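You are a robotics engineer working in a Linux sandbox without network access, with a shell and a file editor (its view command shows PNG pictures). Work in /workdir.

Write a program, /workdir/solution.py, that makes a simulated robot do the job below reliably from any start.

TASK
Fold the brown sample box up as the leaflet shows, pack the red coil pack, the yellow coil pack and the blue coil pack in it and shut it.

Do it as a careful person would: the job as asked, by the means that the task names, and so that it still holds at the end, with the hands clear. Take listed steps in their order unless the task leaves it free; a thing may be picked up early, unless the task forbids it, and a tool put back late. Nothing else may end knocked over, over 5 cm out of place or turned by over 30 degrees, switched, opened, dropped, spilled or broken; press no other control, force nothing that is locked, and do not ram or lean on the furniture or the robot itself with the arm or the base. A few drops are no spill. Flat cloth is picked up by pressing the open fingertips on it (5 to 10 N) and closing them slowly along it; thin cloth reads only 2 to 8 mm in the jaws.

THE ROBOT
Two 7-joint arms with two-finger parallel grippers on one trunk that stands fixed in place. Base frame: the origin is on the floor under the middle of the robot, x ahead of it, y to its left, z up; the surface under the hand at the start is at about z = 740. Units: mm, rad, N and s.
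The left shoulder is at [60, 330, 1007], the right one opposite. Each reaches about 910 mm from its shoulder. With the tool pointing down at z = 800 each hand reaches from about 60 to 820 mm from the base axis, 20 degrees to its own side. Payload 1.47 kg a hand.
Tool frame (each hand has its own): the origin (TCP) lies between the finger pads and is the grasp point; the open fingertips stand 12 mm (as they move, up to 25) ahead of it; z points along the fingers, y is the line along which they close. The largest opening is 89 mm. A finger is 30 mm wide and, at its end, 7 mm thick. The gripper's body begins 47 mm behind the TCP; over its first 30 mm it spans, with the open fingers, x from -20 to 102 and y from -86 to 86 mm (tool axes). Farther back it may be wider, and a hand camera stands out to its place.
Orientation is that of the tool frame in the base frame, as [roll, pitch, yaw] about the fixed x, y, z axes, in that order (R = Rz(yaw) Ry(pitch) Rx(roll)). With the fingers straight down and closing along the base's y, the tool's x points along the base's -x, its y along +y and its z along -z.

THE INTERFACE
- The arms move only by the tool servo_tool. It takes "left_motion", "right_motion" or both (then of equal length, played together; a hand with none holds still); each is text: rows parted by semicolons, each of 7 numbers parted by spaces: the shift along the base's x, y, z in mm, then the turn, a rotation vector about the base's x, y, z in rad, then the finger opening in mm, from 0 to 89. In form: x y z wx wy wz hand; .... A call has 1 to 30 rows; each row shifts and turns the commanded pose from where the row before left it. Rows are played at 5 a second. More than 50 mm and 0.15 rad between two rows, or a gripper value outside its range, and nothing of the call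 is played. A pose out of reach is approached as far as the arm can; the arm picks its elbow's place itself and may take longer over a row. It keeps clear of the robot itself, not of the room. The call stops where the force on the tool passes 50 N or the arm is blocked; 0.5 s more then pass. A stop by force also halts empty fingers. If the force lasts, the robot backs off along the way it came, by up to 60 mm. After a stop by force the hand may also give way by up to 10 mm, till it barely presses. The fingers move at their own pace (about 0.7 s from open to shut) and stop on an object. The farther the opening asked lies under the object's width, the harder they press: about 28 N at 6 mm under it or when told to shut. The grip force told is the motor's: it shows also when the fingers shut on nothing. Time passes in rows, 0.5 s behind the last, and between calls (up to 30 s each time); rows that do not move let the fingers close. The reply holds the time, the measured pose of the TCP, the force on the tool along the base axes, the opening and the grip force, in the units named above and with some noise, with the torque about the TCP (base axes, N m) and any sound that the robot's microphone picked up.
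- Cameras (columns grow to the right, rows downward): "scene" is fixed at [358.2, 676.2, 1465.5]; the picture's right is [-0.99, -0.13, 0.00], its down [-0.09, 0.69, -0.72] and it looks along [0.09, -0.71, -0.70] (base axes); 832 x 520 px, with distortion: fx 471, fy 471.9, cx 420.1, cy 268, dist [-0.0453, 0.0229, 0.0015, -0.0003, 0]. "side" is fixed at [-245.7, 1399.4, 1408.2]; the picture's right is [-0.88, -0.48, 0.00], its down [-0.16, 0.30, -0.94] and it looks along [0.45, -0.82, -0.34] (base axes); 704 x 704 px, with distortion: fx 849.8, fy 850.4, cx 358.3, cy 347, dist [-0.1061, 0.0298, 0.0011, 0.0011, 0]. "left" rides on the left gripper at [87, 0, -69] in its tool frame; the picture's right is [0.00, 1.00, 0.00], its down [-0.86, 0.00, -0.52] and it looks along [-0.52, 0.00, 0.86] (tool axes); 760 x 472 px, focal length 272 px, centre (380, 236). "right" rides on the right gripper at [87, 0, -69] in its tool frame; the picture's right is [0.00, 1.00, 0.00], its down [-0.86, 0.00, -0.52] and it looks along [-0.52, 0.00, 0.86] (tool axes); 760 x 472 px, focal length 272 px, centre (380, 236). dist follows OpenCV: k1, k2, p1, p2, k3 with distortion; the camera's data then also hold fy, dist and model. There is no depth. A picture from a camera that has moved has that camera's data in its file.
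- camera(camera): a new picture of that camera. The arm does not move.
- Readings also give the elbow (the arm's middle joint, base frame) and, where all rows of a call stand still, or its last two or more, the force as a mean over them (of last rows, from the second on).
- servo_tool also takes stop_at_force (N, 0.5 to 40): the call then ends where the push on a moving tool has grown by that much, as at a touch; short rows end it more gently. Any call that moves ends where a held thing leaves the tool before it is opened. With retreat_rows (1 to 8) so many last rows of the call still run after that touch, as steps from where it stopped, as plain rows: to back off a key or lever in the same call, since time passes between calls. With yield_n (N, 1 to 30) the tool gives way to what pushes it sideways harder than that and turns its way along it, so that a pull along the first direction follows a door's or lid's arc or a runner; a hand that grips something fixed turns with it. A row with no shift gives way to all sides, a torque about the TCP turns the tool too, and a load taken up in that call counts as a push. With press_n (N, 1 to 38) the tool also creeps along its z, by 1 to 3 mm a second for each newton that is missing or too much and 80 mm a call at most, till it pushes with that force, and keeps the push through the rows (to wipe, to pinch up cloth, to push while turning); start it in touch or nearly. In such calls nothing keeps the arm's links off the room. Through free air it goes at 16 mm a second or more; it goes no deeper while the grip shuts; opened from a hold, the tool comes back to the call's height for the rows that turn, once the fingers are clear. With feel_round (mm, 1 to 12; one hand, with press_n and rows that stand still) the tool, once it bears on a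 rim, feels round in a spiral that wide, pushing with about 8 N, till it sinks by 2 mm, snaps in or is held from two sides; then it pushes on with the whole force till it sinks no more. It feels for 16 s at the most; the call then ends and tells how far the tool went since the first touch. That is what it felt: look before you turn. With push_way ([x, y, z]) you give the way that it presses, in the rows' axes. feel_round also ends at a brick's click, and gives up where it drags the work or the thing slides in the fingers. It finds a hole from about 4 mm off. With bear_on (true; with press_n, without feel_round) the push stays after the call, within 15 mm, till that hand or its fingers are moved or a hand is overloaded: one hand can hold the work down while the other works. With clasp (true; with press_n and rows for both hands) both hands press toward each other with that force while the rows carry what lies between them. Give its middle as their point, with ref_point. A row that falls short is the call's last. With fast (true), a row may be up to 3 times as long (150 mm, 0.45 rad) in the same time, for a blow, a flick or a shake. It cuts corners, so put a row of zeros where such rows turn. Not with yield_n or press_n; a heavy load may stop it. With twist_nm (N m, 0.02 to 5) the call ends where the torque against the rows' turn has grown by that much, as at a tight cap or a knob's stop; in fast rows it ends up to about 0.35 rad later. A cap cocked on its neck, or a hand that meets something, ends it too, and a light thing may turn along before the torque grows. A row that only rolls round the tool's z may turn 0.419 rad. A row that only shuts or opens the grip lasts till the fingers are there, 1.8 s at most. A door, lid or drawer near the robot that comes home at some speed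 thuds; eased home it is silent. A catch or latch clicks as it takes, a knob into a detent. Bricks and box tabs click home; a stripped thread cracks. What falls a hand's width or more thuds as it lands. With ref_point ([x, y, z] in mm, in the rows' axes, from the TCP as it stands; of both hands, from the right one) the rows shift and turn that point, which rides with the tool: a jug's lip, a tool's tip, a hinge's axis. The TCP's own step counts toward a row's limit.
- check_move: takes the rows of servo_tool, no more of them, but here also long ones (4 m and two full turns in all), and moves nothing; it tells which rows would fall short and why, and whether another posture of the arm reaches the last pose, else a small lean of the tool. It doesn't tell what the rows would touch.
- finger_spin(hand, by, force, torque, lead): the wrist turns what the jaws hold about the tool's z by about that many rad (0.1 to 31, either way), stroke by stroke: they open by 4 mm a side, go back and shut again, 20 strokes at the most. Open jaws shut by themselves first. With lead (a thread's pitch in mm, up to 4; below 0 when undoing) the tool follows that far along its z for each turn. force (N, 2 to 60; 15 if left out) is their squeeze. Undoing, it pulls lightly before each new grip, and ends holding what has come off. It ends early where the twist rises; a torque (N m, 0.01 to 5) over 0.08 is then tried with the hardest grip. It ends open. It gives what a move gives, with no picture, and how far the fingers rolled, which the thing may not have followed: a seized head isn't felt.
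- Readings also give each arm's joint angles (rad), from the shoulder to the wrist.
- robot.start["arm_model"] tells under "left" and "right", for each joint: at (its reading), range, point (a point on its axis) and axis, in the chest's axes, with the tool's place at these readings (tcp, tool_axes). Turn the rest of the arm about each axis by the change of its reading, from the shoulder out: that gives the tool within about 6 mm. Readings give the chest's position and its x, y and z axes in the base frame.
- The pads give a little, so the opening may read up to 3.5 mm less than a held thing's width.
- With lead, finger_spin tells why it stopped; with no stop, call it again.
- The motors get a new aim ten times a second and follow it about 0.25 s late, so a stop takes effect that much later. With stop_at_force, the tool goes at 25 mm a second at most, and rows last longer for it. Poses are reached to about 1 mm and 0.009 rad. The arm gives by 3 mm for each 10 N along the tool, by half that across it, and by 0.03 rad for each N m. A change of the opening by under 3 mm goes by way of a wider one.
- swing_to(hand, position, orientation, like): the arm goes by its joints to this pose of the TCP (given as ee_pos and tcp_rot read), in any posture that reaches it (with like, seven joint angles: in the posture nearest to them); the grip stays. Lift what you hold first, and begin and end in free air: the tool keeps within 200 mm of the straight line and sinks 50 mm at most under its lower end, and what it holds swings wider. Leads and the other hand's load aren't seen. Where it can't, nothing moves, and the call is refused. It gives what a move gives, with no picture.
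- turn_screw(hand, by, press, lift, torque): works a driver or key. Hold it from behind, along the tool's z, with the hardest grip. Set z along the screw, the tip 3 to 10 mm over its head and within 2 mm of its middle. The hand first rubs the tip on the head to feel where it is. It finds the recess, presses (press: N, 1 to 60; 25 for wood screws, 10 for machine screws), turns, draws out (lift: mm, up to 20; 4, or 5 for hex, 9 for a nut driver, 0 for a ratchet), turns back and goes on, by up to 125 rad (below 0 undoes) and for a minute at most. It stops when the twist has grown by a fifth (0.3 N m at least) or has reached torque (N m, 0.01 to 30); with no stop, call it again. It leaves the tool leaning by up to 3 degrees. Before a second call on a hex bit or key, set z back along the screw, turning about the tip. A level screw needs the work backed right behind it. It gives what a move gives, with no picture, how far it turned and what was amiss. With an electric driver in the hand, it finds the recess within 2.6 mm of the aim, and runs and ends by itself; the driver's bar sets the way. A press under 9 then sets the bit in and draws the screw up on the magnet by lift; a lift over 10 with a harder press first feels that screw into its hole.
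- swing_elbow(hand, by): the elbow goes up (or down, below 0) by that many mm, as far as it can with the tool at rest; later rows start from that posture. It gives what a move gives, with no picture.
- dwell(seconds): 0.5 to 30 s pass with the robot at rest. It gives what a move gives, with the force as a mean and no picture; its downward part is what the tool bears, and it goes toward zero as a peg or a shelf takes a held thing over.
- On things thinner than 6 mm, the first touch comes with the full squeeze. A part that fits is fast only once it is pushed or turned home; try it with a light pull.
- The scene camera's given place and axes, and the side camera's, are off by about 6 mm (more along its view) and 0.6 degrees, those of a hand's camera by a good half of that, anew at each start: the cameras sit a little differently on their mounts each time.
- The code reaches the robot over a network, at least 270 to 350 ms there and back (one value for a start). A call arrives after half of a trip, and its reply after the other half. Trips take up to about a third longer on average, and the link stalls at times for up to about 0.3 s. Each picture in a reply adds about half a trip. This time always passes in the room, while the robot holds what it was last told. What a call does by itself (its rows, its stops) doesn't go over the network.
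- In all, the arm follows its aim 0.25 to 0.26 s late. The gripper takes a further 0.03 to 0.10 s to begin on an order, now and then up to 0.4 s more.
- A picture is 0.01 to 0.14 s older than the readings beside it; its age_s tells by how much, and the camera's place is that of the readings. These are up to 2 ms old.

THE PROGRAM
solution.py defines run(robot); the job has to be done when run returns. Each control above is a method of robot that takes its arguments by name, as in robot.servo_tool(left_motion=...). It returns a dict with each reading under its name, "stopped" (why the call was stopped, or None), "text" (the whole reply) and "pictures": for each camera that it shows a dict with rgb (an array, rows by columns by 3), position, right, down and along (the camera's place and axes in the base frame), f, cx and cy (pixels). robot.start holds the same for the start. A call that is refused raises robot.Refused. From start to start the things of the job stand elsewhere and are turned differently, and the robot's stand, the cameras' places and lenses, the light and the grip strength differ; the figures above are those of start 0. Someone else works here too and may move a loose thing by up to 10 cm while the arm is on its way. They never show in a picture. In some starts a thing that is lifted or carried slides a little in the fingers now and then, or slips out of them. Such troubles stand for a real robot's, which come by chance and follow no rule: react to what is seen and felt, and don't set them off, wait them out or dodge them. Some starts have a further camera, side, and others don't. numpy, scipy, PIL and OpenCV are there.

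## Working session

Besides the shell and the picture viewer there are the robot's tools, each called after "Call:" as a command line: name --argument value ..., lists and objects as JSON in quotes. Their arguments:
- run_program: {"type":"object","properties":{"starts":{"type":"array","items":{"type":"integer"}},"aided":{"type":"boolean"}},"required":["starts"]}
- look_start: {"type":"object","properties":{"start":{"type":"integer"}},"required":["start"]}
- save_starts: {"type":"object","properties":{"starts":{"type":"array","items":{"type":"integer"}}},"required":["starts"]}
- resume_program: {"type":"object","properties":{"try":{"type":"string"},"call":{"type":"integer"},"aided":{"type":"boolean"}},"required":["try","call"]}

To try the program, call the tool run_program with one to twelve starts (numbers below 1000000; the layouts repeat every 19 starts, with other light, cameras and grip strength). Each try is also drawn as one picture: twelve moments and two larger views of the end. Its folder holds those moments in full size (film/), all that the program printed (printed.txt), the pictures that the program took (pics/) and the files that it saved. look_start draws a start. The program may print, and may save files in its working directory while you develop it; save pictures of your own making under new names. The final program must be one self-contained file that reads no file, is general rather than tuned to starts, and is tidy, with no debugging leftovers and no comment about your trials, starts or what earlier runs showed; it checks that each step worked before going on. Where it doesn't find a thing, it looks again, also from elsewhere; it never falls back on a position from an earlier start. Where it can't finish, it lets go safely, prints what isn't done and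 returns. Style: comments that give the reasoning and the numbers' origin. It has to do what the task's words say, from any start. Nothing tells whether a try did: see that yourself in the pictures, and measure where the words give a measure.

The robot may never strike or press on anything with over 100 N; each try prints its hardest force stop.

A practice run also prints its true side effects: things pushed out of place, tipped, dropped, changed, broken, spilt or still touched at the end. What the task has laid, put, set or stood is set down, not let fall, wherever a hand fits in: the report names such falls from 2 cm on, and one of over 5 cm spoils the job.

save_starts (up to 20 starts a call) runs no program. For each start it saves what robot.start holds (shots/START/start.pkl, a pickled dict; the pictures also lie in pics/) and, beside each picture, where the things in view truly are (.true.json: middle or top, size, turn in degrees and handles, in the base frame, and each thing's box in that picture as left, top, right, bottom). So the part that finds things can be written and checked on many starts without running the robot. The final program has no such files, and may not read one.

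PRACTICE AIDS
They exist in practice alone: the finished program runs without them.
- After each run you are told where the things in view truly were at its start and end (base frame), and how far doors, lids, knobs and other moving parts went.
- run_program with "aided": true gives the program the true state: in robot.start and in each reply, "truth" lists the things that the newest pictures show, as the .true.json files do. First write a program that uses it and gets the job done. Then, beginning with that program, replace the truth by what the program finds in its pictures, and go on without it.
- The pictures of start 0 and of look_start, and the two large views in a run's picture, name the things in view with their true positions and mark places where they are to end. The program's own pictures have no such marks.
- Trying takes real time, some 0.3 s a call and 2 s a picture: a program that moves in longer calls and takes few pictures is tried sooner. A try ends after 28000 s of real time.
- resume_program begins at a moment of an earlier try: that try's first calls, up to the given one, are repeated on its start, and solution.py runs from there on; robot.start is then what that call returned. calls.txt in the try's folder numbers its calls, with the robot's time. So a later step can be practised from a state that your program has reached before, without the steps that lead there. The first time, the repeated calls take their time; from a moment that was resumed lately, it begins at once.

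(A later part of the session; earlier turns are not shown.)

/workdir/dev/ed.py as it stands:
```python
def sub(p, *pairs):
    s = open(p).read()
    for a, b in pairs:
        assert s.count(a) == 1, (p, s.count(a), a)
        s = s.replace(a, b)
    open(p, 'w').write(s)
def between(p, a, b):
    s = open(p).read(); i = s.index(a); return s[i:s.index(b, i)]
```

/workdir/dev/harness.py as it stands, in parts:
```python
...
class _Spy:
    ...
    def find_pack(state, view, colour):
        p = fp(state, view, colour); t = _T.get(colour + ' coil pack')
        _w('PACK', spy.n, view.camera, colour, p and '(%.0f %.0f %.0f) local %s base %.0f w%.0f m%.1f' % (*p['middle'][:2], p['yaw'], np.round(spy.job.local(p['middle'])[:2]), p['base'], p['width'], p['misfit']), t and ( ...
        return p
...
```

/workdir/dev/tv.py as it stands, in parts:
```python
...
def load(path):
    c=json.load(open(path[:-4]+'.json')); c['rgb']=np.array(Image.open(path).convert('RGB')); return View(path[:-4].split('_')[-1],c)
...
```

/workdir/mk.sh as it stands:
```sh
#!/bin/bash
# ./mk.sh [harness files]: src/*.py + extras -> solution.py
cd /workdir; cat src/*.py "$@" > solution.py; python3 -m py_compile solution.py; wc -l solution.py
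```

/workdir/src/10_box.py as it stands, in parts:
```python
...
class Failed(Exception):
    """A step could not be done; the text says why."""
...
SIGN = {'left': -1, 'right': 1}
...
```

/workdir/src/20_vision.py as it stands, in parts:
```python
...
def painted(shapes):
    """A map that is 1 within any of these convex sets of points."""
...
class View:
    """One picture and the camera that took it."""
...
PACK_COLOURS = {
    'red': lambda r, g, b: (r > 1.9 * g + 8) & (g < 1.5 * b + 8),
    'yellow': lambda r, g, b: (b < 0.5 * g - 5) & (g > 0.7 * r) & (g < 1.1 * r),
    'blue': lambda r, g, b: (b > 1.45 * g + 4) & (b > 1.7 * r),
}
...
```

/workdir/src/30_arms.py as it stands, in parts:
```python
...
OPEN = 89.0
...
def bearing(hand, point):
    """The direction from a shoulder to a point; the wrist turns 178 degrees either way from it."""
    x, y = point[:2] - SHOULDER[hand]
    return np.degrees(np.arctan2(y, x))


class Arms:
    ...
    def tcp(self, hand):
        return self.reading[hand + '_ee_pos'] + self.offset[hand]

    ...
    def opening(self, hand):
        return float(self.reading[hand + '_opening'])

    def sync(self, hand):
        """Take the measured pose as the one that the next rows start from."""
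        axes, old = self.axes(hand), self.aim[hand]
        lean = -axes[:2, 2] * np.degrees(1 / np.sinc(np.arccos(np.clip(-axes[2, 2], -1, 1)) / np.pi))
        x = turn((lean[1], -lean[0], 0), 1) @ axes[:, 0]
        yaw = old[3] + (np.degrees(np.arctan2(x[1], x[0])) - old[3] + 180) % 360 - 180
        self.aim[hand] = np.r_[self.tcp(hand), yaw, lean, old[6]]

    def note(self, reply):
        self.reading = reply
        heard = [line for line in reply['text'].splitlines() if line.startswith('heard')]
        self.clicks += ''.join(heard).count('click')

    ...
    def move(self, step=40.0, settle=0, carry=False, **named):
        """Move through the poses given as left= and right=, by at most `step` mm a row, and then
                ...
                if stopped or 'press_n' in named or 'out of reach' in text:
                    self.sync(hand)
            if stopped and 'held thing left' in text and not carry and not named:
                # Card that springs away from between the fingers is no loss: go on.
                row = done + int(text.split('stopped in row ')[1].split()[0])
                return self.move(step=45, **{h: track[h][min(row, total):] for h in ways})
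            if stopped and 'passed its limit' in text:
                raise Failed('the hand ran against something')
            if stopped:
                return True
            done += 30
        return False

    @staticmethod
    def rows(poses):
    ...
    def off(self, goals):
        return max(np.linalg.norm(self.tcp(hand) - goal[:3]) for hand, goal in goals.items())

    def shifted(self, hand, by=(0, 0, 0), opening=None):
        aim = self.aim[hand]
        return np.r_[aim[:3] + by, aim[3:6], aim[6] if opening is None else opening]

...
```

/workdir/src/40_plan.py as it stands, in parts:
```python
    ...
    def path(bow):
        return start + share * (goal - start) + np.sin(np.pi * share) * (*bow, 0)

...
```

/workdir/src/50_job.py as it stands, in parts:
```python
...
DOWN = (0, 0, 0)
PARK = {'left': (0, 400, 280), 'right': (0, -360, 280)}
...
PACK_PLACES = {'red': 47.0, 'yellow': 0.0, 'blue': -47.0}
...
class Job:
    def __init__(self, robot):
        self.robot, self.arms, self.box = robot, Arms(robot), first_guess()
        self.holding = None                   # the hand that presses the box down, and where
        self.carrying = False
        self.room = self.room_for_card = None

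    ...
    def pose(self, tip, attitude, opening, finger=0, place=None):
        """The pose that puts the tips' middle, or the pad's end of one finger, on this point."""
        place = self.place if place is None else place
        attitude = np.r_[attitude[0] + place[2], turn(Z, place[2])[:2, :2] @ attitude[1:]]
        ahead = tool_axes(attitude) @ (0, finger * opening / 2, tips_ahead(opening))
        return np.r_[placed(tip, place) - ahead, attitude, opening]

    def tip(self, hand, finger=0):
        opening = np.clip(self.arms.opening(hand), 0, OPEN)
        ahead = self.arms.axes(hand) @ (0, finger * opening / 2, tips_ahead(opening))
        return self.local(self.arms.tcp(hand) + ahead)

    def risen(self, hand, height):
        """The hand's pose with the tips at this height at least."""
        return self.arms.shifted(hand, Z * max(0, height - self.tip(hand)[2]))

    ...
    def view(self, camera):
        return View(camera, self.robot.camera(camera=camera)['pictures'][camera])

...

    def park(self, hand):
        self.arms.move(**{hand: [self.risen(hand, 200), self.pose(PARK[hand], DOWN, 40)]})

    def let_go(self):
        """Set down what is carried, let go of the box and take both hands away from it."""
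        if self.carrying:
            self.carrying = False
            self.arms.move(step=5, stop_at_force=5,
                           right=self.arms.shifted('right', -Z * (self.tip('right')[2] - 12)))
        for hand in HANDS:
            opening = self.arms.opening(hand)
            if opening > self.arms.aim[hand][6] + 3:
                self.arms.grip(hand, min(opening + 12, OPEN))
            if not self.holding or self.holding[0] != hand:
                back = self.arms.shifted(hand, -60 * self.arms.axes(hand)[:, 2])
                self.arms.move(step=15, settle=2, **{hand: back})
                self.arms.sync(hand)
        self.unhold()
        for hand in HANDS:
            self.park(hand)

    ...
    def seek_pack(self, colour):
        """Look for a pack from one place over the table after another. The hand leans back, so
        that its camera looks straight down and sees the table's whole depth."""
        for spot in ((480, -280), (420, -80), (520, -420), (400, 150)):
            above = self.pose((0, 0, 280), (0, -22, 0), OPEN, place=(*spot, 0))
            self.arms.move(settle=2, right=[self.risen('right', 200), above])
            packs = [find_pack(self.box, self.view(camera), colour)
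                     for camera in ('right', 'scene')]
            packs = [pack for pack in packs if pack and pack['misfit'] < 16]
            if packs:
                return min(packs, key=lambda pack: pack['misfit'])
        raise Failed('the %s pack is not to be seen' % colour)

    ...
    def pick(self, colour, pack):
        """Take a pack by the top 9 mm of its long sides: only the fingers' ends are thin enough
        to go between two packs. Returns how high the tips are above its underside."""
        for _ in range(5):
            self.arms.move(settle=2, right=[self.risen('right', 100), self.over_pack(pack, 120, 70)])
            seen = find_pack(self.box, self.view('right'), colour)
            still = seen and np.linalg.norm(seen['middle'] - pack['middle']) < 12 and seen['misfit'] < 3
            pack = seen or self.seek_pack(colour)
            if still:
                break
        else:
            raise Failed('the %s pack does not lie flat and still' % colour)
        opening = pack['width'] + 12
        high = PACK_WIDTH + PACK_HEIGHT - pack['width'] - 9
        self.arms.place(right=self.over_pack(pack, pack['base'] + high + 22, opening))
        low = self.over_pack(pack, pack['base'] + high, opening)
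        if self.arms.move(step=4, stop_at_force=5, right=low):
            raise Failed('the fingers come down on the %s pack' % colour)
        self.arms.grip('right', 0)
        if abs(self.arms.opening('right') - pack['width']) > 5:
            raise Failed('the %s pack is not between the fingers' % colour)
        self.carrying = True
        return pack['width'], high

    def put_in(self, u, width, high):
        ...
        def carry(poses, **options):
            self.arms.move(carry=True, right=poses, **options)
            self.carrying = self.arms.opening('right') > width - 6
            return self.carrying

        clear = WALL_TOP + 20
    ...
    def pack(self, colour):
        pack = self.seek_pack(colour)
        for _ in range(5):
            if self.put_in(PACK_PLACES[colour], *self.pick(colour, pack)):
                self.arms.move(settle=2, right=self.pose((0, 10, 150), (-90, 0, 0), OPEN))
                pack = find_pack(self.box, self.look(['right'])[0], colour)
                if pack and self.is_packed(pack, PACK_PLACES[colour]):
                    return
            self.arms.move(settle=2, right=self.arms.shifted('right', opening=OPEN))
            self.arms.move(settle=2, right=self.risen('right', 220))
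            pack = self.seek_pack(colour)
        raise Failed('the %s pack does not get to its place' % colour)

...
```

```bash
cd /workdir && cut -c1-260 runs/032_start9/log.txt | sed -e 's/F([^)]*)//' 
```

```text
  1 t6 _run:1509 l(-1.1,399.3,279.4)  o40 J[-3 -5 -25 109 -2 75 -27] |  
X plain
  2 t12 park:860 r(-2.1,-359.7,279.5)  o40 J[51 -14 -30 117 -7 75 24] |  
  3 t14 go:1507 r(19.7,-432.5,279.7)  o89 J[43 -32 -30 139 -27 51 28] |  
  4 t17 go:1507 r(100.5,-251.2,125.4)  o70 J[51 23 -30 104 14 56 -21] |  
  5 t18 go:1507 r(100.7,-251.9,65.6)  o70 J[51 29 -29 107 18 49 -24] |  
  6 t23 go:1507 r(-1.7,6.8,82.8)  o34 J[82 48 -45 81 35 66 122] |  
  7 t24 go:1507 r(-1.5,11.1,149.3)  o89 J[82 45 -46 77 32 72 124] |  
  8 t29 go:1507 r(18.4,-431.5,277.9)  o89 J[77 -51 -51 136 -54 68 48] |  
  9 t32 go:1507 r(138.3,-304.3,124.8)  o70 J[144 -50 -106 97 -51 73 17] |  
  10 t34 go:1507 r(138.6,-304.9,64.8)  o70 J[145 -54 -111 100 -56 67 19] |  
  11 t37 go:1507 r(22.7,-48.7,78.2)  o34 J[175 -79 -89 87 -79 91 151] |  ! right hand out of reach, approached as far as the arm can: row 15 (row 15: joint 1 at its end (1 is at the shoulder); short by 21.0 mm and 0.122 rad)
  12 t39 go:1507 r(23.1,-48.3,91.5)  o89 J[175 -78 -89 87 -79 91 151] |  ! right hand out of reach, approached as far as the arm can: row 1 (row 1: joint 1 at its end (1 is at the shoulder); short by 28.0 mm and 0.122 rad)
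  13 t40 go:1507 r(24.0,-49.7,104.8)  o89 J[175 -73 -92 86 -73 88 150] |  ! right hand out of reach, approached as far as the arm can: row 1 (row 1: joint 1 at its end (1 is at the shoulder); short by 23.0 mm and 0.0 rad)
  14 t43 go:1507 r(-61.2,-453.8,126.7)  o70 J[92 -82 -68 143 -68 96 138] |  
  15 t45 go:1507 r(-61.0,-452.8,67.1)  o70 J[92 -85 -78 147 -77 92 139] |  
  16 t50 go:1507 r(-0.4,4.9,84.4)  o34 J[73 42 -31 83 24 62 127] |  
  17 t52 go:1507 r(0.1,9.5,150.9)  o88 J[73 39 -32 78 22 69 129] |  
  18 t54 go:1507 r(-0.9,8.9,279.9)  o88 J[69 38 -32 58 19 89 132] |  
like [ 50.94036824  22.91831181   0.          85.94366927   0.
  68.75493542 140.94036824]
  19 t55 _run:1523 r(-1.2,8.9,280.0)  o88 J[58 35 -12 58 7 87 138] |  
t: 55.2
left_ee_pos: [459.4, 552.4, 1044.0]
left_tcp_rot: [3.138, 0.002, 0.001]
left_contact_force: [0.2, 0.0, 0.1]
left_torque: [-0.01, -0.03, -0.01]
left_opening: 39.7
left_grasp_force: 0.1
left_joint angles: [-0.056, -0.08, -0.435, 1.901, -0.033, 1.318, -0.48]
left_elbow: [84.9, 353.1, 1304.2]
right_ee_pos: [458.8, 161.8, 1032.4]
right_tcp_rot: [-3.14, 0.005, -1.573]
right_contact_force: [-0.4, -0.7, 0.2]
right_torque: [0.0, 0.01, -0.02]
right_opening: 88.1
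right_grasp_force: 0.1
right_joint angles: [1.012, 0.614, -0.215, 1.011, 0.126, 1.524, 2.403]
right_elbow: [180.3, -157.3, 1217.2]
chest position: [-0.1, -0.1, 1006.9]
chest axes: [[1.0, 0.0, 0.0], [0.0, 1.0, 0.0001], [0.0, -0.0001, 1.0]]
X elbow
  20 t59 park:860 r(0.1,-360.1,279.4)  o40 J[40 -12 -21 117 -4 75 21] |  
  21 t61 go:1507 r(21.1,-433.2,280.2)  o89 J[34 -30 -23 139 -21 48 23] |  
  22 t62 _run:1516 r(20.7,-432.9,280.4)  o89 J[20 -28 -10 140 -11 47 16] |  ! right hand out of reach, approached as far as the arm can: row 1
9.0
right_grasp_force: 0.0
right_joint angles: [0.342, -0.49, -0.178, 2.44, -0.195, 0.813, 0.276]
right_elbow: [-23.1, -368.7, 1290.6]
right hand out of reach, approached as far as the arm can: row 1
chest position: [-0.1, -0.0, 1006.9]
chest axes: [[1.0, 0.0, 0.0], [0.0, 1.0, 0.0], [0.0, 0.0, 1.0]] [-23.1, -368.7, 1290.6]
  23 t65 go:1507 r(102.0,-254.2,127.1)  o70 J[28 20 -4 104 2 56 -14] |  
  24 t67 go:1507 r(102.2,-253.4,66.8)  o70 J[28 26 -3 107 2 47 -14] |  
  25 t71 go:1507 r(0.8,4.9,84.0)  o34 J[64 39 -19 83 14 60 133] |  
  26 t73 go:1507 r(0.9,10.2,149.9)  o88 J[64 37 -19 78 12 67 134] |  
  27 t78 go:1507 r(20.1,-432.1,281.0)  o88 J[53 -36 -38 138 -34 54 34] |  
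  28 t79 _run:1516 r(20.1,-431.7,280.9)  o88 J[34 -30 -23 139 -21 49 23] |  ! right hand out of reach, approached as far as the arm can: row 1
t_grasp_force: 0.1
right_joint angles: [0.599, -0.525, -0.394, 2.429, -0.363, 0.852, 0.408]
right_elbow: [-14.9, -404.1, 1286.9]
right hand out of reach, approached as far as the arm can: row 1
chest position: [-0.1, 0.1, 1006.9]
chest axes: [[1.0, 0.0, 0.0], [0.0, 1.0, -0.0001], [0.0, 0.0001, 1.0]] [-14.9, -404.1, 1286.9]
  29 t82 go:1507 r(139.8,-305.8,126.1)  o70 J[38 25 -23 100 12 57 -21] |  
  30 t83 go:1507 r(140.1,-306.1,66.5)  o70 J[37 30 -21 103 14 50 -23] |  
  31 t88 go:1507 r(0.8,7.3,84.6)  o33 J[77 45 -37 81 28 63 125] |  
  32 t90 go:1507 r(1.6,11.9,150.5)  o89 J[76 42 -38 76 26 70 127] |  
  33 t94 go:1507 r(19.4,-431.6,280.6)  o89 J[70 -46 -48 137 -48 63 44] |  
  34 t96 _run:1516 r(19.6,-430.8,280.4)  o89 J[36 -31 -24 139 -22 49 25] |  ! right hand out of reach, approached as far as the arm can: row 1
t_grasp_force: 0.0
right_joint angles: [0.632, -0.534, -0.422, 2.431, -0.387, 0.855, 0.428]
right_elbow: [-14.2, -413.0, 1282.4]
right hand out of reach, approached as far as the arm can: row 1
chest position: [-0.1, 0.1, 1006.9]
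chest axes: [[1.0, 0.0, 0.0], [0.0, 1.0, -0.0001], [0.0, 0.0001, 1.0]] [-14.2, -413.0, 1282.4]
  35 t100 go:1507 r(-60.1,-450.5,126.9)  o70 J[21 -19 -15 150 -6 49 91] |  
  36 t102 go:1507 r(-60.0,-450.7,66.9)  o70 J[21 -10 -16 154 -5 36 89] |  
  37 t105 go:1507 r(0.2,9.3,85.3)  o34 J[50 39 1 82 -1 59 141] |  
  38 t107 go:1507 r(-0.3,13.2,150.4)  o89 J[51 36 1 77 -0 67 141] |  
  39 t109 go:1507 r(0.4,12.9,280.3)  o89 J[51 36 0 56 -0 88 141] |  
like [ 51.08187041  22.91831181   0.          85.94366927   0.
  68.75493542 141.08187041]
  40 t110 _run:1523 r(-0.5,13.3,280.4)  o89 J[57 37 -11 56 7 88 138] |  
t: 110.0
left_ee_pos: [459.5, 552.5, 1043.9]
left_tcp_rot: [3.138, 0.002, 0.001]
left_contact_force: [0.1, 0.5, 0.6]
left_torque: [0.01, 0.03, -0.02]
left_opening: 39.7
left_grasp_force: 0.0
left_joint angles: [-0.056, -0.08, -0.435, 1.901, -0.033, 1.318, -0.48]
left_elbow: [82.6, 349.2, 1302.5]
right_ee_pos: [459.5, 166.3, 1032.4]
right_tcp_rot: [-3.14, 0.002, -1.569]
right_contact_force: [0.6, -0.4, 0.5]
right_torque: [-0.02, 0.02, 0.01]
right_opening: 89.0
right_grasp_force: 0.1
right_joint angles: [1.002, 0.639, -0.197, 0.969, 0.117, 1.539, 2.409]
right_elbow: [184.3, -150.9, 1209.0]
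chest position: [0.0, -0.0, 1006.9]
chest axes: [[1.0, 0.0, -0.0001], [0.0, 1.0, 0.0], [0.0001, 0.0, 1.0]]
END t=110 
```

```bash
cd /workdir && for d in runs/02[89]* runs/030* runs/031_start24 runs/031_start11; do echo $d; grep "out of reach" $d/log.txt | sed -e 's/|.*! /! /' | cut -c1-200 | head -8; done; cat shots/0/pics/*scene.true.json | python3 -c "
import json,sys
for t in json.load(sys.stdin):
    if 'box' not in t['name']: print(t)
"
```

```text
runs/028_start20
runs/028_start21
runs/028_start23
runs/028_start26
runs/028_start34
runs/028_start5
runs/029_start14
runs/029_start6
runs/030_start12
runs/030_start26
runs/030_start5
runs/030_start9
runs/031_start24
runs/031_start11Traceback (most recent call last):
  File "<string>", line 4, in <module>
    if 'box' not in t['name']: print(t)
                    ~^^^^^^^^
TypeError: string indices must be integers, not 'str'
```

```bash
cd /workdir && python3 - <<'E'
exec(open('dev/ed.py').read())
sub('src/30_arms.py', ("""            if stopped:
                return True
            done += 30
""", """            if stopped:
                return True
            if 'out of reach' in text and self.off({h: chunk[h][-1] for h in ways}) > 12:
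                raise Failed('the hand cannot reach its place')
            done += 30
"""), ("""    def shifted(self""", '''    def straighten(self, hand):
        """In free air, bring the elbow back into the upright plane through shoulder and hand.
        It drifts out of that plane, and then winds the first joint up as it passes the shoulder."""
        joints = np.degrees(self.reading[hand + '_joint angles'])
        if abs(joints[2]) > 20:
            toward, (elbow, wrist) = bearing(hand, self.tcp(hand)), joints[[3, 5]]
            like = (SIGN[hand] * toward, 180 - elbow - wrist, 0, elbow, 0, wrist,
                    SIGN[hand] * (toward - self.aim[hand][3]))
            self.note(self.robot.swing_to(hand=hand, position=list(self.reading[hand + '_ee_pos']),
                                          orientation=list(self.reading[hand + '_tcp_rot']),
                                          like=np.radians(like).tolist()))
            self.sync(hand)

    def shifted(self'''))
sub('src/50_job.py', ("""        self.carrying = False
        self.room =""", """        self.carrying = None                  # the pose where the pack in the hand was taken
        self.room ="""),
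("""    def park(self, hand):
        self.arms.move(**{hand: [self.risen(hand, 200), self.pose(PARK[hand], DOWN, 40)]})
""", '''    def travel(self, hand, pose):
        """Go a long way, above the box."""
        try:
            self.arms.move(**{hand: self.risen(hand, 200)})
        except Failed:
            if self.tip(hand)[2] < 100:
                raise
        self.arms.straighten(hand)
        self.arms.move(settle=2, **{hand: pose})
        self.arms.straighten(hand)

    def park(self, hand):
        self.travel(hand, self.pose(PARK[hand], DOWN, 40))
'''),
("""        \"\"\"Set down what is carried, let go of the box and take both hands away from it.\"\"\"
        if self.carrying:
            self.carrying = False
            self.arms.move(step=5, stop_at_force=5,
                           right=self.arms.shifted('right', -Z * (self.tip('right')[2] - 12)))
""", """        \"\"\"Put back what is carried, let go of the box and take both hands away from it.\"\"\"
        if self.carrying is not None:
            source, self.carrying = np.r_[self.carrying[:6], 0], None
            self.travel('right', source + np.r_[70 * Z, 0, 0, 0, 0])
            self.arms.move(step=5, stop_at_force=5, right=source)
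"""),
("""        \"\"\"Look for a pack from one place over the table after another. The hand leans back, so
        that its camera looks straight down and sees the table's whole depth.\"\"\"
        for spot in ((480, -280), (420, -80), (520, -420), (400, 150)):
            above = self.pose((0, 0, 280), (0, -22, 0), OPEN, place=(*spot, 0))
            self.arms.move(settle=2, right=[self.risen('right', 200), above])
""", """        \"\"\"Look for a pack from one place over the table after another. The hand is turned so
        that its picture's long side spans the table's whole depth.\"\"\"
        for spot in ((510, -330), (470, -130), (510, -500), (430, 70)):
            self.travel('right', self.pose((0, 0, 280), (-90, 0, 0), OPEN, place=(*spot, 0)))
"""),
("""        self.carrying = True
""", """        self.carrying = low
"""),
("""            self.carrying = self.arms.opening('right') > width - 6
            return self.carrying
""", """            if self.arms.opening('right') < width - 6:
                self.carrying = None
            return self.carrying is not None
"""),
("""        self.carrying = False
        self.arms.grip""", """        self.carrying = None
        self.arms.grip"""),
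("""            self.arms.move(settle=2, right=self.risen('right', 220))
""", ""))
E
cat > dev/e10.py <<'E'

def _run(robot):
    job = Job(robot); A = job.arms
    job.box.update(x=460.0, y=153.0, yaw=0.0)
    job.box['table'] = painted([np.array([(230, -700, 0), (800, -700, 0), (800, 700, 0), (230, 700, 0)], float)])
    job.travel('right', job.pose((0, 0, 280), (-90, 0, 0), OPEN, place=(510, -330, 0)))
    v = job.view('right')
    for c in PACK_PLACES: find_pack(job.box, v, c)
E
./mk.sh dev/harness.py dev/e10.py
```

```text
1534 solution.py
```

Call:
run_program --starts '[26,16,13]' --aided true

```text
start 26: the program ran to its end; ended at 8 s after 4 calls; force stops 0; side effects: none; picture: runs/033_start26/film.png
truly, at the start (base frame, mm): brown sample box middle [439.0, 64.0, 741.0], turned -12.0 degrees; red coil pack middle [600.0, -359.0, 757.0], turned -2.0 degrees; brown sample box inside top [439.0, 66.0, 743.0], turned -12.0 degrees; yellow coil pack middle [606.0, -293.0, 757.0], turned -7.0 degrees; blue coil pack middle [611.0, -228.0, 757.0], turned -3.0 degrees; brown sample box back wall middle [462.0, 177.0, 741.0], turned to -0.0 degrees (shut 90.0, open 0.0); brown sample box right side middle [547.0, 41.0, 741.0], turned to 0.0 degrees (shut 90.0, open 0.0); brown sample box left side middle [330.0, 86.0, 741.0], turned to 0.0 degrees (shut 90.0, open 0.0); brown sample box right back ear middle [570.0, 154.0, 741.0], turned to 0.0 degrees (shut 90.0, open 0.0); box leaflet middle [694.0, 94.0, 873.0], turned -96.0 degrees; brown sample box left back ear middle [354.0, 199.0, 741.0], turned to 0.0 degrees (shut 90.0, open 0.0); sample board middle [606.0, -293.0, 743.0], turned -4.0 degrees; brown sample box front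 wall middle [415.0, -50.0, 741.0], turned to -0.0 degrees (shut 90.0, open 0.0); brown sample box wall top middle [410.0, -76.0, 741.0], turned to -0.0 degrees (shut 90.0, open 0.0); brown sample box right front ear middle [523.0, -74.0, 741.0], turned to -0.0 degrees (shut 90.0, open 0.0); brown sample box left front ear middle [307.0, -29.0, 741.0], turned to -0.0 degrees (shut 90.0, open 0.0)
truly, at the end (base frame, mm): brown sample box middle [439.0, 64.0, 741.0], turned -12.0 degrees; red coil pack middle [600.0, -359.0, 757.0], turned -2.0 degrees; brown sample box inside top [439.0, 66.0, 743.0], turned -12.0 degrees; yellow coil pack middle [606.0, -293.0, 757.0], turned -7.0 degrees; blue coil pack middle [611.0, -228.0, 757.0], turned -3.0 degrees; brown sample box back wall middle [462.0, 177.0, 741.0], turned to -0.0 degrees (shut 90.0, open 0.0); brown sample box right side middle [547.0, 41.0, 741.0], turned to 0.0 degrees (shut 90.0, open 0.0); brown sample box left side middle [330.0, 86.0, 741.0], turned to 0.0 degrees (shut 90.0, open 0.0); brown sample box right back ear middle [570.0, 154.0, 741.0], turned to 0.0 degrees (shut 90.0, open 0.0); box leaflet middle [694.0, 94.0, 873.0], turned -96.0 degrees; brown sample box left back ear middle [354.0, 199.0, 741.0], turned to 0.0 degrees (shut 90.0, open 0.0); brown sample box front wall middle [415.0, -50.0, 741.0], turned to -0.0 degrees (shut 90.0, open 0.0); sample board middle [606.0, -293.0, 743.0], turned -4.0 degrees; brown sample box wall top middle [410.0, -76.0, 741.0], turned to -0.0 degrees (shut 90.0, open 0.0); brown sample box right front ear middle [523.0, -74.0, 741.0], turned to -0.0 degrees (shut 90.0, open 0.0); brown sample box left front ear middle [307.0, -29.0, 741.0],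 turned to -0.0 degrees (shut 90.0, open 0.0)
truly, parts that move: brown sample box back wall turns from 90 (shut) to 0 (open) degrees: -0 at the start, -0 to -0 on the way, -0 at the end; brown sample box right side turns from 90 (shut) to 0 (open) degrees: 0 at the start, 0 to 0 on the way, 0 at the end; brown sample box left side turns from 90 (shut) to 0 (open) degrees: 0 at the start, 0 to 0 on the way, 0 at the end; brown sample box right back ear turns from 90 (shut) to 0 (open) degrees: 0 at the start, 0 to 0 on the way, 0 at the end; brown sample box left back ear turns from 90 (shut) to 0 (open) degrees: 0 at the start, 0 to 0 on the way, 0 at the end; brown sample box front wall turns from 90 (shut) to 0 (open) degrees: -0 at the start, -0 to -0 on the way, -0 at the end; brown sample box wall top turns from 90 (shut) to 0 (open) degrees: -0 at the start, -0 to -0 on the way, -0 at the end; brown sample box right front ear turns from 90 (shut) to 0 (open) degrees: -0 at the start, -0 to -0 on the way, -0 at the end
t=7

start 16: the program ran to its end; ended at 14 s after 5 calls; force stops 0; side effects: none; picture: runs/033_start16/film.png
truly, at the start (base frame, mm): brown sample box middle [411.0, 236.0, 741.0], turned -30.0 degrees; red coil pack middle [518.0, -118.0, 757.0], turned 161.0 degrees; brown sample box inside top [411.0, 238.0, 743.0], turned -30.0 degrees; yellow coil pack middle [495.0, -180.0, 757.0], turned 156.0 degrees; blue coil pack middle [471.0, -242.0, 757.0], turned 160.0 degrees; sample board middle [495.0, -180.0, 743.0], turned 159.0 degrees; brown sample box right side middle [506.0, 181.0, 741.0], turned to 0.0 degrees (shut 90.0, open 0.0); brown sample box front wall middle [353.0, 136.0, 741.0], turned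 to -0.0 degrees (shut 90.0, open 0.0); brown sample box right front ear middle [447.0, 79.0, 741.0], turned to -0.0 degrees (shut 90.0, open 0.0); brown sample box wall top middle [339.0, 112.0, 741.0], turned to -0.0 degrees (shut 90.0, open 0.0); brown sample box inner wall middle [325.0, 89.0, 741.0], turned to 0.0 degrees (shut 90.0, open 0.0); brown sample box left side middle [315.0, 291.0, 741.0], turned to 0.0 degrees (shut 90.0, open 0.0); brown sample box back wall middle [468.0, 336.0, 741.0], turned to -0.0 degrees (shut 90.0, open 0.0); brown sample box right back ear middle [564.0, 281.0, 741.0], turned to 0.0 degrees (shut 90.0, open 0.0); brown sample box left front ear middle [256.0, 190.0, 741.0], turned to -0.0 degrees (shut 90.0, open 0.0); brown sample box left back ear middle [373.0, 391.0, 741.0], turned to 0.0 degrees (shut 90.0, open 0.0)
truly, at the end (base frame, mm): brown sample box middle [411.0, 236.0, 741.0], turned -30.0 degrees; red coil pack middle [518.0, -118.0, 757.0], turned 161.0 degrees; brown sample box inside top [411.0, 238.0, 743.0], turned -30.0 degrees; yellow coil pack middle [495.0, -180.0, 757.0], turned 156.0 degrees; blue coil pack middle [471.0, -242.0, 757.0], turned 160.0 degrees; sample board middle [495.0, -180.0, 743.0], turned 159.0 degrees; brown sample box right side middle [506.0, 181.0, 741.0], turned to 0.0 degrees (shut 90.0, open 0.0); brown sample box front wall middle [353.0, 136.0, 741.0], turned to -0.0 degrees (shut 90.0, open 0.0); brown sample box right front ear middle [447.0, 79.0, 741.0], turned to -0.0 degrees (shut 90.0, open 0.0); brown sample box wall top middle [339.0, 112.0, 741.0], turned to -0.0 degrees (shut 90.0, open 0.0); brown sample box inner wall middle [325.0, 89.0, 741.0], turned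 to 0.0 degrees (shut 90.0, open 0.0); brown sample box left side middle [315.0, 291.0, 741.0], turned to 0.0 degrees (shut 90.0, open 0.0); brown sample box back wall middle [468.0, 336.0, 741.0], turned to -0.0 degrees (shut 90.0, open 0.0); brown sample box right back ear middle [564.0, 281.0, 741.0], turned to 0.0 degrees (shut 90.0, open 0.0); brown sample box left front ear middle [256.0, 190.0, 741.0], turned to -0.0 degrees (shut 90.0, open 0.0); brown sample box left back ear middle [373.0, 391.0, 741.0], turned to 0.0 degrees (shut 90.0, open 0.0)
truly, parts that move: brown sample box right side turns from 90 (shut) to 0 (open) degrees: 0 at the start, 0 to 0 on the way, 0 at the end; brown sample box front wall turns from 90 (shut) to 0 (open) degrees: -0 at the start, -0 to -0 on the way, -0 at the end; brown sample box right front ear turns from 90 (shut) to 0 (open) degrees: -0 at the start, -0 to -0 on the way, -0 at the end; brown sample box wall top turns from 90 (shut) to 0 (open) degrees: -0 at the start, -0 to -0 on the way, -0 at the end; brown sample box inner wall turns from 90 (shut) to 0 (open) degrees: 0 at the start, 0 to 0 on the way, 0 at the end; brown sample box left side turns from 90 (shut) to 0 (open) degrees: 0 at the start, 0 to 0 on the way, 0 at the end; brown sample box back wall turns from 90 (shut) to 0 (open) degrees: -0 at the start, -0 to -0 on the way, -0 at the end; brown sample box right back ear turns from 90 (shut) to 0 (open) degrees: 0 at the start, 0 to 0 on the way, 0 at the end
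t=13

start 13: the program ran to its end; ended at 14 s after 5 calls; force stops 0; side effects: none; picture: runs/033_start13/film.png
truly, at the start (base frame, mm): brown sample box middle [438.0, 199.0, 741.0], turned -13.0 degrees; red coil pack middle [455.0, -180.0, 757.0], turned -65.0 degrees; brown sample box inside top [438.0, 200.0, 743.0], turned -13.0 degrees; yellow coil pack middle [516.0, -154.0, 757.0], turned -70.0 degrees; blue coil pack middle [577.0, -128.0, 757.0], turned -66.0 degrees; brown sample box right side middle [546.0, 174.0, 741.0], turned to 0.0 degrees (shut 90.0, open 0.0); brown sample box back wall middle [464.0, 312.0, 741.0], turned to -0.0 degrees (shut 90.0, open 0.0); box leaflet middle [708.0, 184.0, 873.0], turned -89.0 degrees; brown sample box right back ear middle [571.0, 286.0, 741.0], turned to 0.0 degrees (shut 90.0, open 0.0); brown sample box front wall middle [412.0, 86.0, 741.0], turned to -0.0 degrees (shut 90.0, open 0.0); brown sample box right front ear middle [519.0, 59.0, 741.0], turned to -0.0 degrees (shut 90.0, open 0.0); brown sample box left side middle [330.0, 224.0, 741.0], turned to 0.0 degrees (shut 90.0, open 0.0); brown sample box wall top middle [405.0, 59.0, 741.0], turned to -0.0 degrees (shut 90.0, open 0.0); brown sample box left back ear middle [356.0, 336.0, 741.0], turned to 0.0 degrees (shut 90.0, open 0.0); sample board middle [516.0, -154.0, 743.0], turned -67.0 degrees; brown sample box inner wall middle [399.0, 33.0, 741.0], turned to 0.0 degrees (shut 90.0, open 0.0)
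truly, at the end (base frame, mm): brown sample box middle [438.0, 199.0, 741.0], turned -13.0 degrees; red coil pack middle [455.0, -180.0, 757.0], turned -65.0 degrees; brown sample box inside top [438.0, 200.0, 743.0], turned -13.0 degrees; yellow coil pack middle [516.0, -154.0, 757.0], turned -70.0 degrees; blue coil pack middle [577.0, -128.0, 757.0], turned -66.0 degrees; brown sample box right side middle [546.0, 174.0, 741.0], turned to 0.0 degrees (shut 90.0, open 0.0); brown sample box back wall middle [464.0, 312.0, 741.0], turned to -0.0 degrees (shut 90.0, open 0.0); box leaflet middle [708.0, 184.0, 873.0], turned -89.0 degrees; brown sample box right back ear middle [571.0, 286.0, 741.0], turned to 0.0 degrees (shut 90.0, open 0.0); brown sample box front wall middle [412.0, 86.0, 741.0], turned to -0.0 degrees (shut 90.0, open 0.0); brown sample box right front ear middle [519.0, 59.0, 741.0], turned to -0.0 degrees (shut 90.0, open 0.0); brown sample box left side middle [330.0, 224.0, 741.0], turned to 0.0 degrees (shut 90.0, open 0.0); brown sample box wall top middle [405.0, 59.0, 741.0], turned to -0.0 degrees (shut 90.0, open 0.0); brown sample box left back ear middle [356.0, 336.0, 741.0], turned to 0.0 degrees (shut 90.0, open 0.0); brown sample box inner wall middle [399.0, 33.0, 741.0], turned to 0.0 degrees (shut 90.0, open 0.0); brown sample box lid middle [489.0, 419.0, 741.0], turned to 0.0 degrees (shut 90.0, open 0.0)
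truly, parts that move: brown sample box right side turns from 90 (shut) to 0 (open) degrees: 0 at the start, 0 to 0 on the way, 0 at the end; brown sample box back wall turns from 90 (shut) to 0 (open) degrees: -0 at the start, -0 to -0 on the way, -0 at the end; brown sample box right back ear turns from 90 (shut) to 0 (open) degrees: 0 at the start, 0 to 0 on the way, 0 at the end; brown sample box front wall turns from 90 (shut) to 0 (open) degrees: -0 at the start, -0 to -0 on the way, -0 at the end; brown sample box right front ear turns from 90 (shut) to 0 (open) degrees: -0 at the start, -0 to -0 on the way, -0 at the end; brown sample box left side turns from 90 (shut) to 0 (open) degrees: 0 at the start, 0 to 0 on the way, 0 at the end; brown sample box wall top turns from 90 (shut) to 0 (open) degrees: -0 at the start, -0 to -0 on the way, -0 at the end; brown sample box left back ear turns from 90 (shut) to 0 (open) degrees: 0 at the start, 0 to 0 on the way, 0 at the end
t=13
```

```bash
cd /workdir; for d in runs/033*; do cut -c1-200 $d/log.txt| sed -e 's/F([^)]*)//'; done
```

```text
  1 t1 travel:877 r(-22.2,-303.4,298.0)  o89 J[87 -21 -52 115 -17 78 -140] |  
  2 t4 straighten:555 r(-22.3,-303.3,298.0)  o89 J[26 -12 -0 116 0 76 -155] |  
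  3 t10 travel:882 r(39.1,-450.6,282.7)  o89 J[-0 -8 4 114 1 74 43] |  
  4 t13 travel:882 r(51.8,-483.9,278.6)  o89 J[-5 -5 4 112 1 73 89] |  
PACK 5 right red (453 -175 115) local [  -7. -328.] base 6 w34 m3.2 ([455.0, -180.0, 757.0], -65.0, 0)
PACK 5 right yellow (514 -148 110) local [  54. -301.] base 6 w34 m2.5 ([516.0, -154.0, 757.0], -70.0, 0)
PACK 5 right blue (576 -121 115) local [ 116. -274.] base 6 w34 m2.5 ([577.0, -128.0, 757.0], -66.0, 0)
END t=13 
  1 t1 travel:877 r(-31.2,-327.0,312.2)  o89 J[84 -26 -49 116 -20 82 -139] |  
  2 t3 straighten:555 r(-30.9,-327.0,312.2)  o89 J[24 -15 -1 117 -0 78 -157] |  
  3 t10 travel:882 r(35.1,-452.5,284.3)  o89 J[-3 -8 7 115 1 74 42] |  
  4 t13 travel:882 r(50.0,-482.5,278.6)  o89 J[-8 -6 7 113 1 73 89] |  
PACK 5 right red (523 -123 160) local [  63. -276.] base 6 w34 m11.3 ([518.0, -118.0, 757.0], 161.0, 0)
PACK 5 right yellow (499 -188 160) local [  39. -341.] base 6 w34 m10.0 ([495.0, -180.0, 757.0], 156.0, 0)
PACK 5 right blue (476 -245 160) local [  16. -398.] base 6 w34 m10.2 ([471.0, -242.0, 757.0], 160.0, 0)
END t=13 
  1 t1 travel:877 r(23.4,-549.5,234.3)  o88 J[-67 -15 53 123 13 67 160] |  
  2 t3 straighten:555 r(23.7,-549.8,234.5)  o88 J[-10 -8 1 123 0 66 171] |  
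  3 t7 travel:882 r(48.3,-484.4,279.6)  o88 J[-2 -6 1 113 0 73 90] |  
PACK 4 right red (598 -361 178) local [ 138. -514.] base 6 w34 m2.5 ([600.0, -359.0, 757.0], -2.0, 0)
PACK 4 right yellow (602 -298 170) local [ 142. -451.] base 6 w34 m8.4 ([606.0, -293.0, 757.0], -7.0, 0)
PACK 4 right blue (609 -228 179) local [ 149. -381.] base 6 w34 m3.6 ([611.0, -228.0, 757.0], -3.0, 0)
END t=7 
```

```bash
cd /workdir && ls runs/033_start16/pics runs/033_start26/pics | grep -v json; cat > dev/pk.py <<'E'
import sys, json, glob, numpy as np, cv2
sys.path.insert(0,'/workdir')
src=''.join(open(f).read() for f in sorted(glob.glob('/workdir/src/*.py'))); exec(src)
out=[]
for f in sys.argv[1:]:
    p=json.load(open(f+'.json')); p['rgb']=cv2.imread(f+'.png')[...,::-1]
    v=View('right',p); im=p['rgb'].copy()
    m=np.zeros_like(im)
    for c,col in zip(PACK_COLOURS,((255,0,0),(255,255,0),(0,0,255))):
        m[PACK_COLOURS[c](*np.moveaxis(v.rgb,-1,0))]=col
    out.append(np.hstack([im,m]))
cv2.imwrite('/workdir/pics/m.png',np.vstack(out)[...,::-1])
E
python3 dev/pk.py runs/033_start16/pics/$(ls runs/033_start16/pics | grep png | tail -1 | sed s/.png//) runs/033_start26/pics/$(ls runs/033_start26/pics | grep png | tail -1| sed s/.png//)
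```

```text
runs/033_start16/pics:
000_left.png
000_right.png
000_scene.png
000_side.png
006_right.png

runs/033_start26/pics:
000_left.png
000_right.png
000_scene.png
000_side.png
005_right.png
```

View /workdir/pics/m.png

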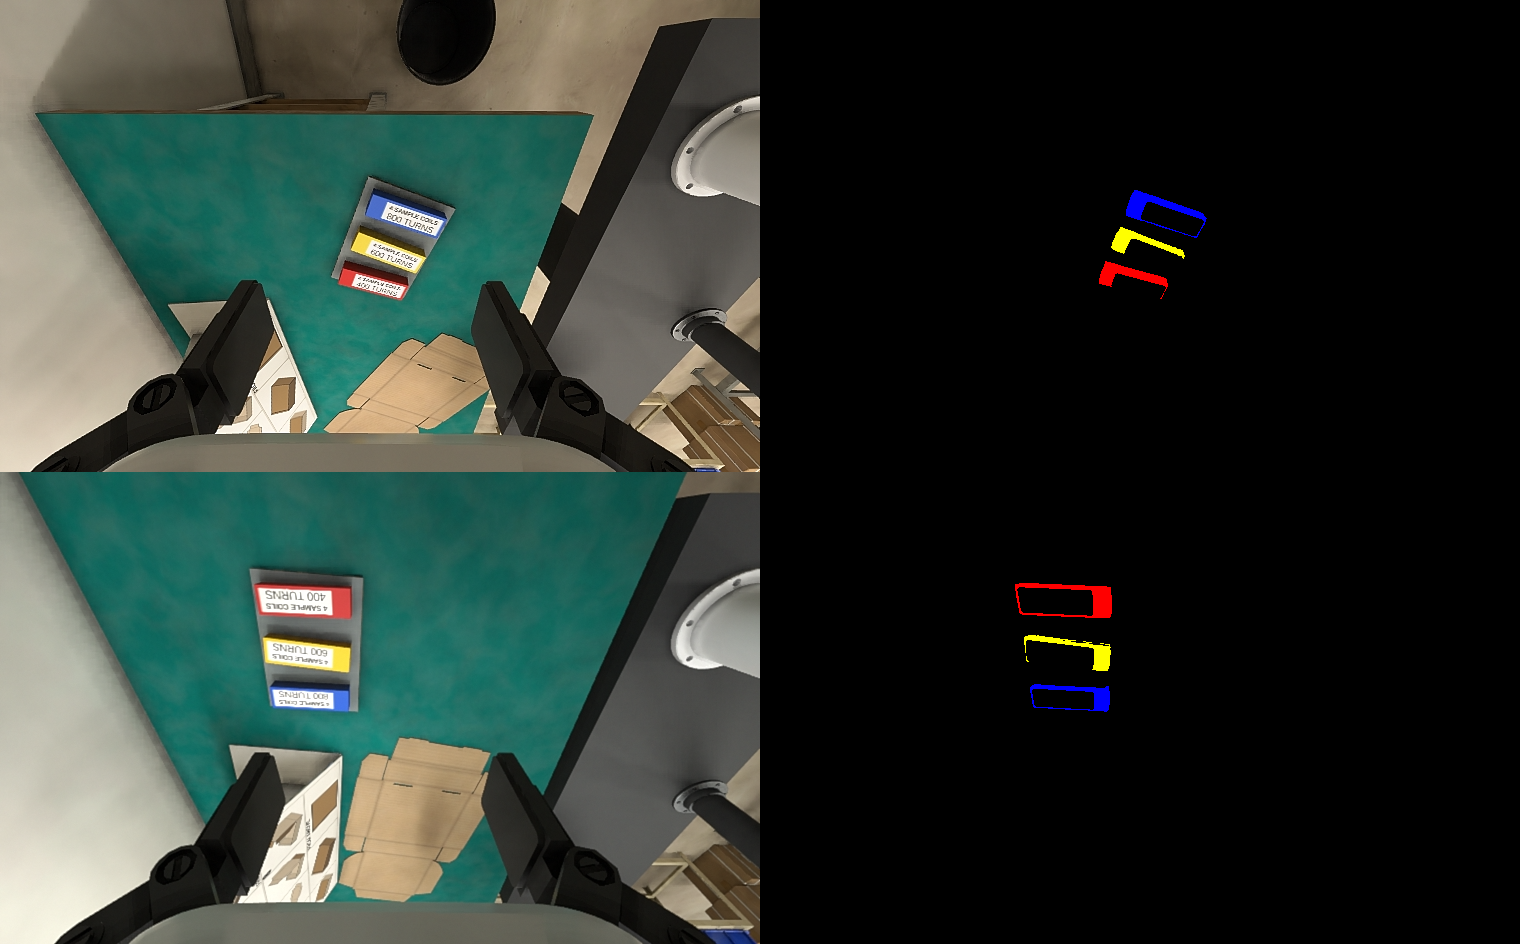

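```bash
cd /workdir && python3 - <<'E'
exec(open('dev/ed.py').read())
sub('src/50_job.py', ("""            packs = [pack for pack in packs if pack and pack['misfit'] < 16]
""", """            # From afar the thin coloured rim is partly lost, so the fit is a rough one.
            packs = [pack for pack in packs if pack and pack['misfit'] < 22]
"""))
E
./mk.sh dev/harness.py
```

```text
1527 solution.py
```

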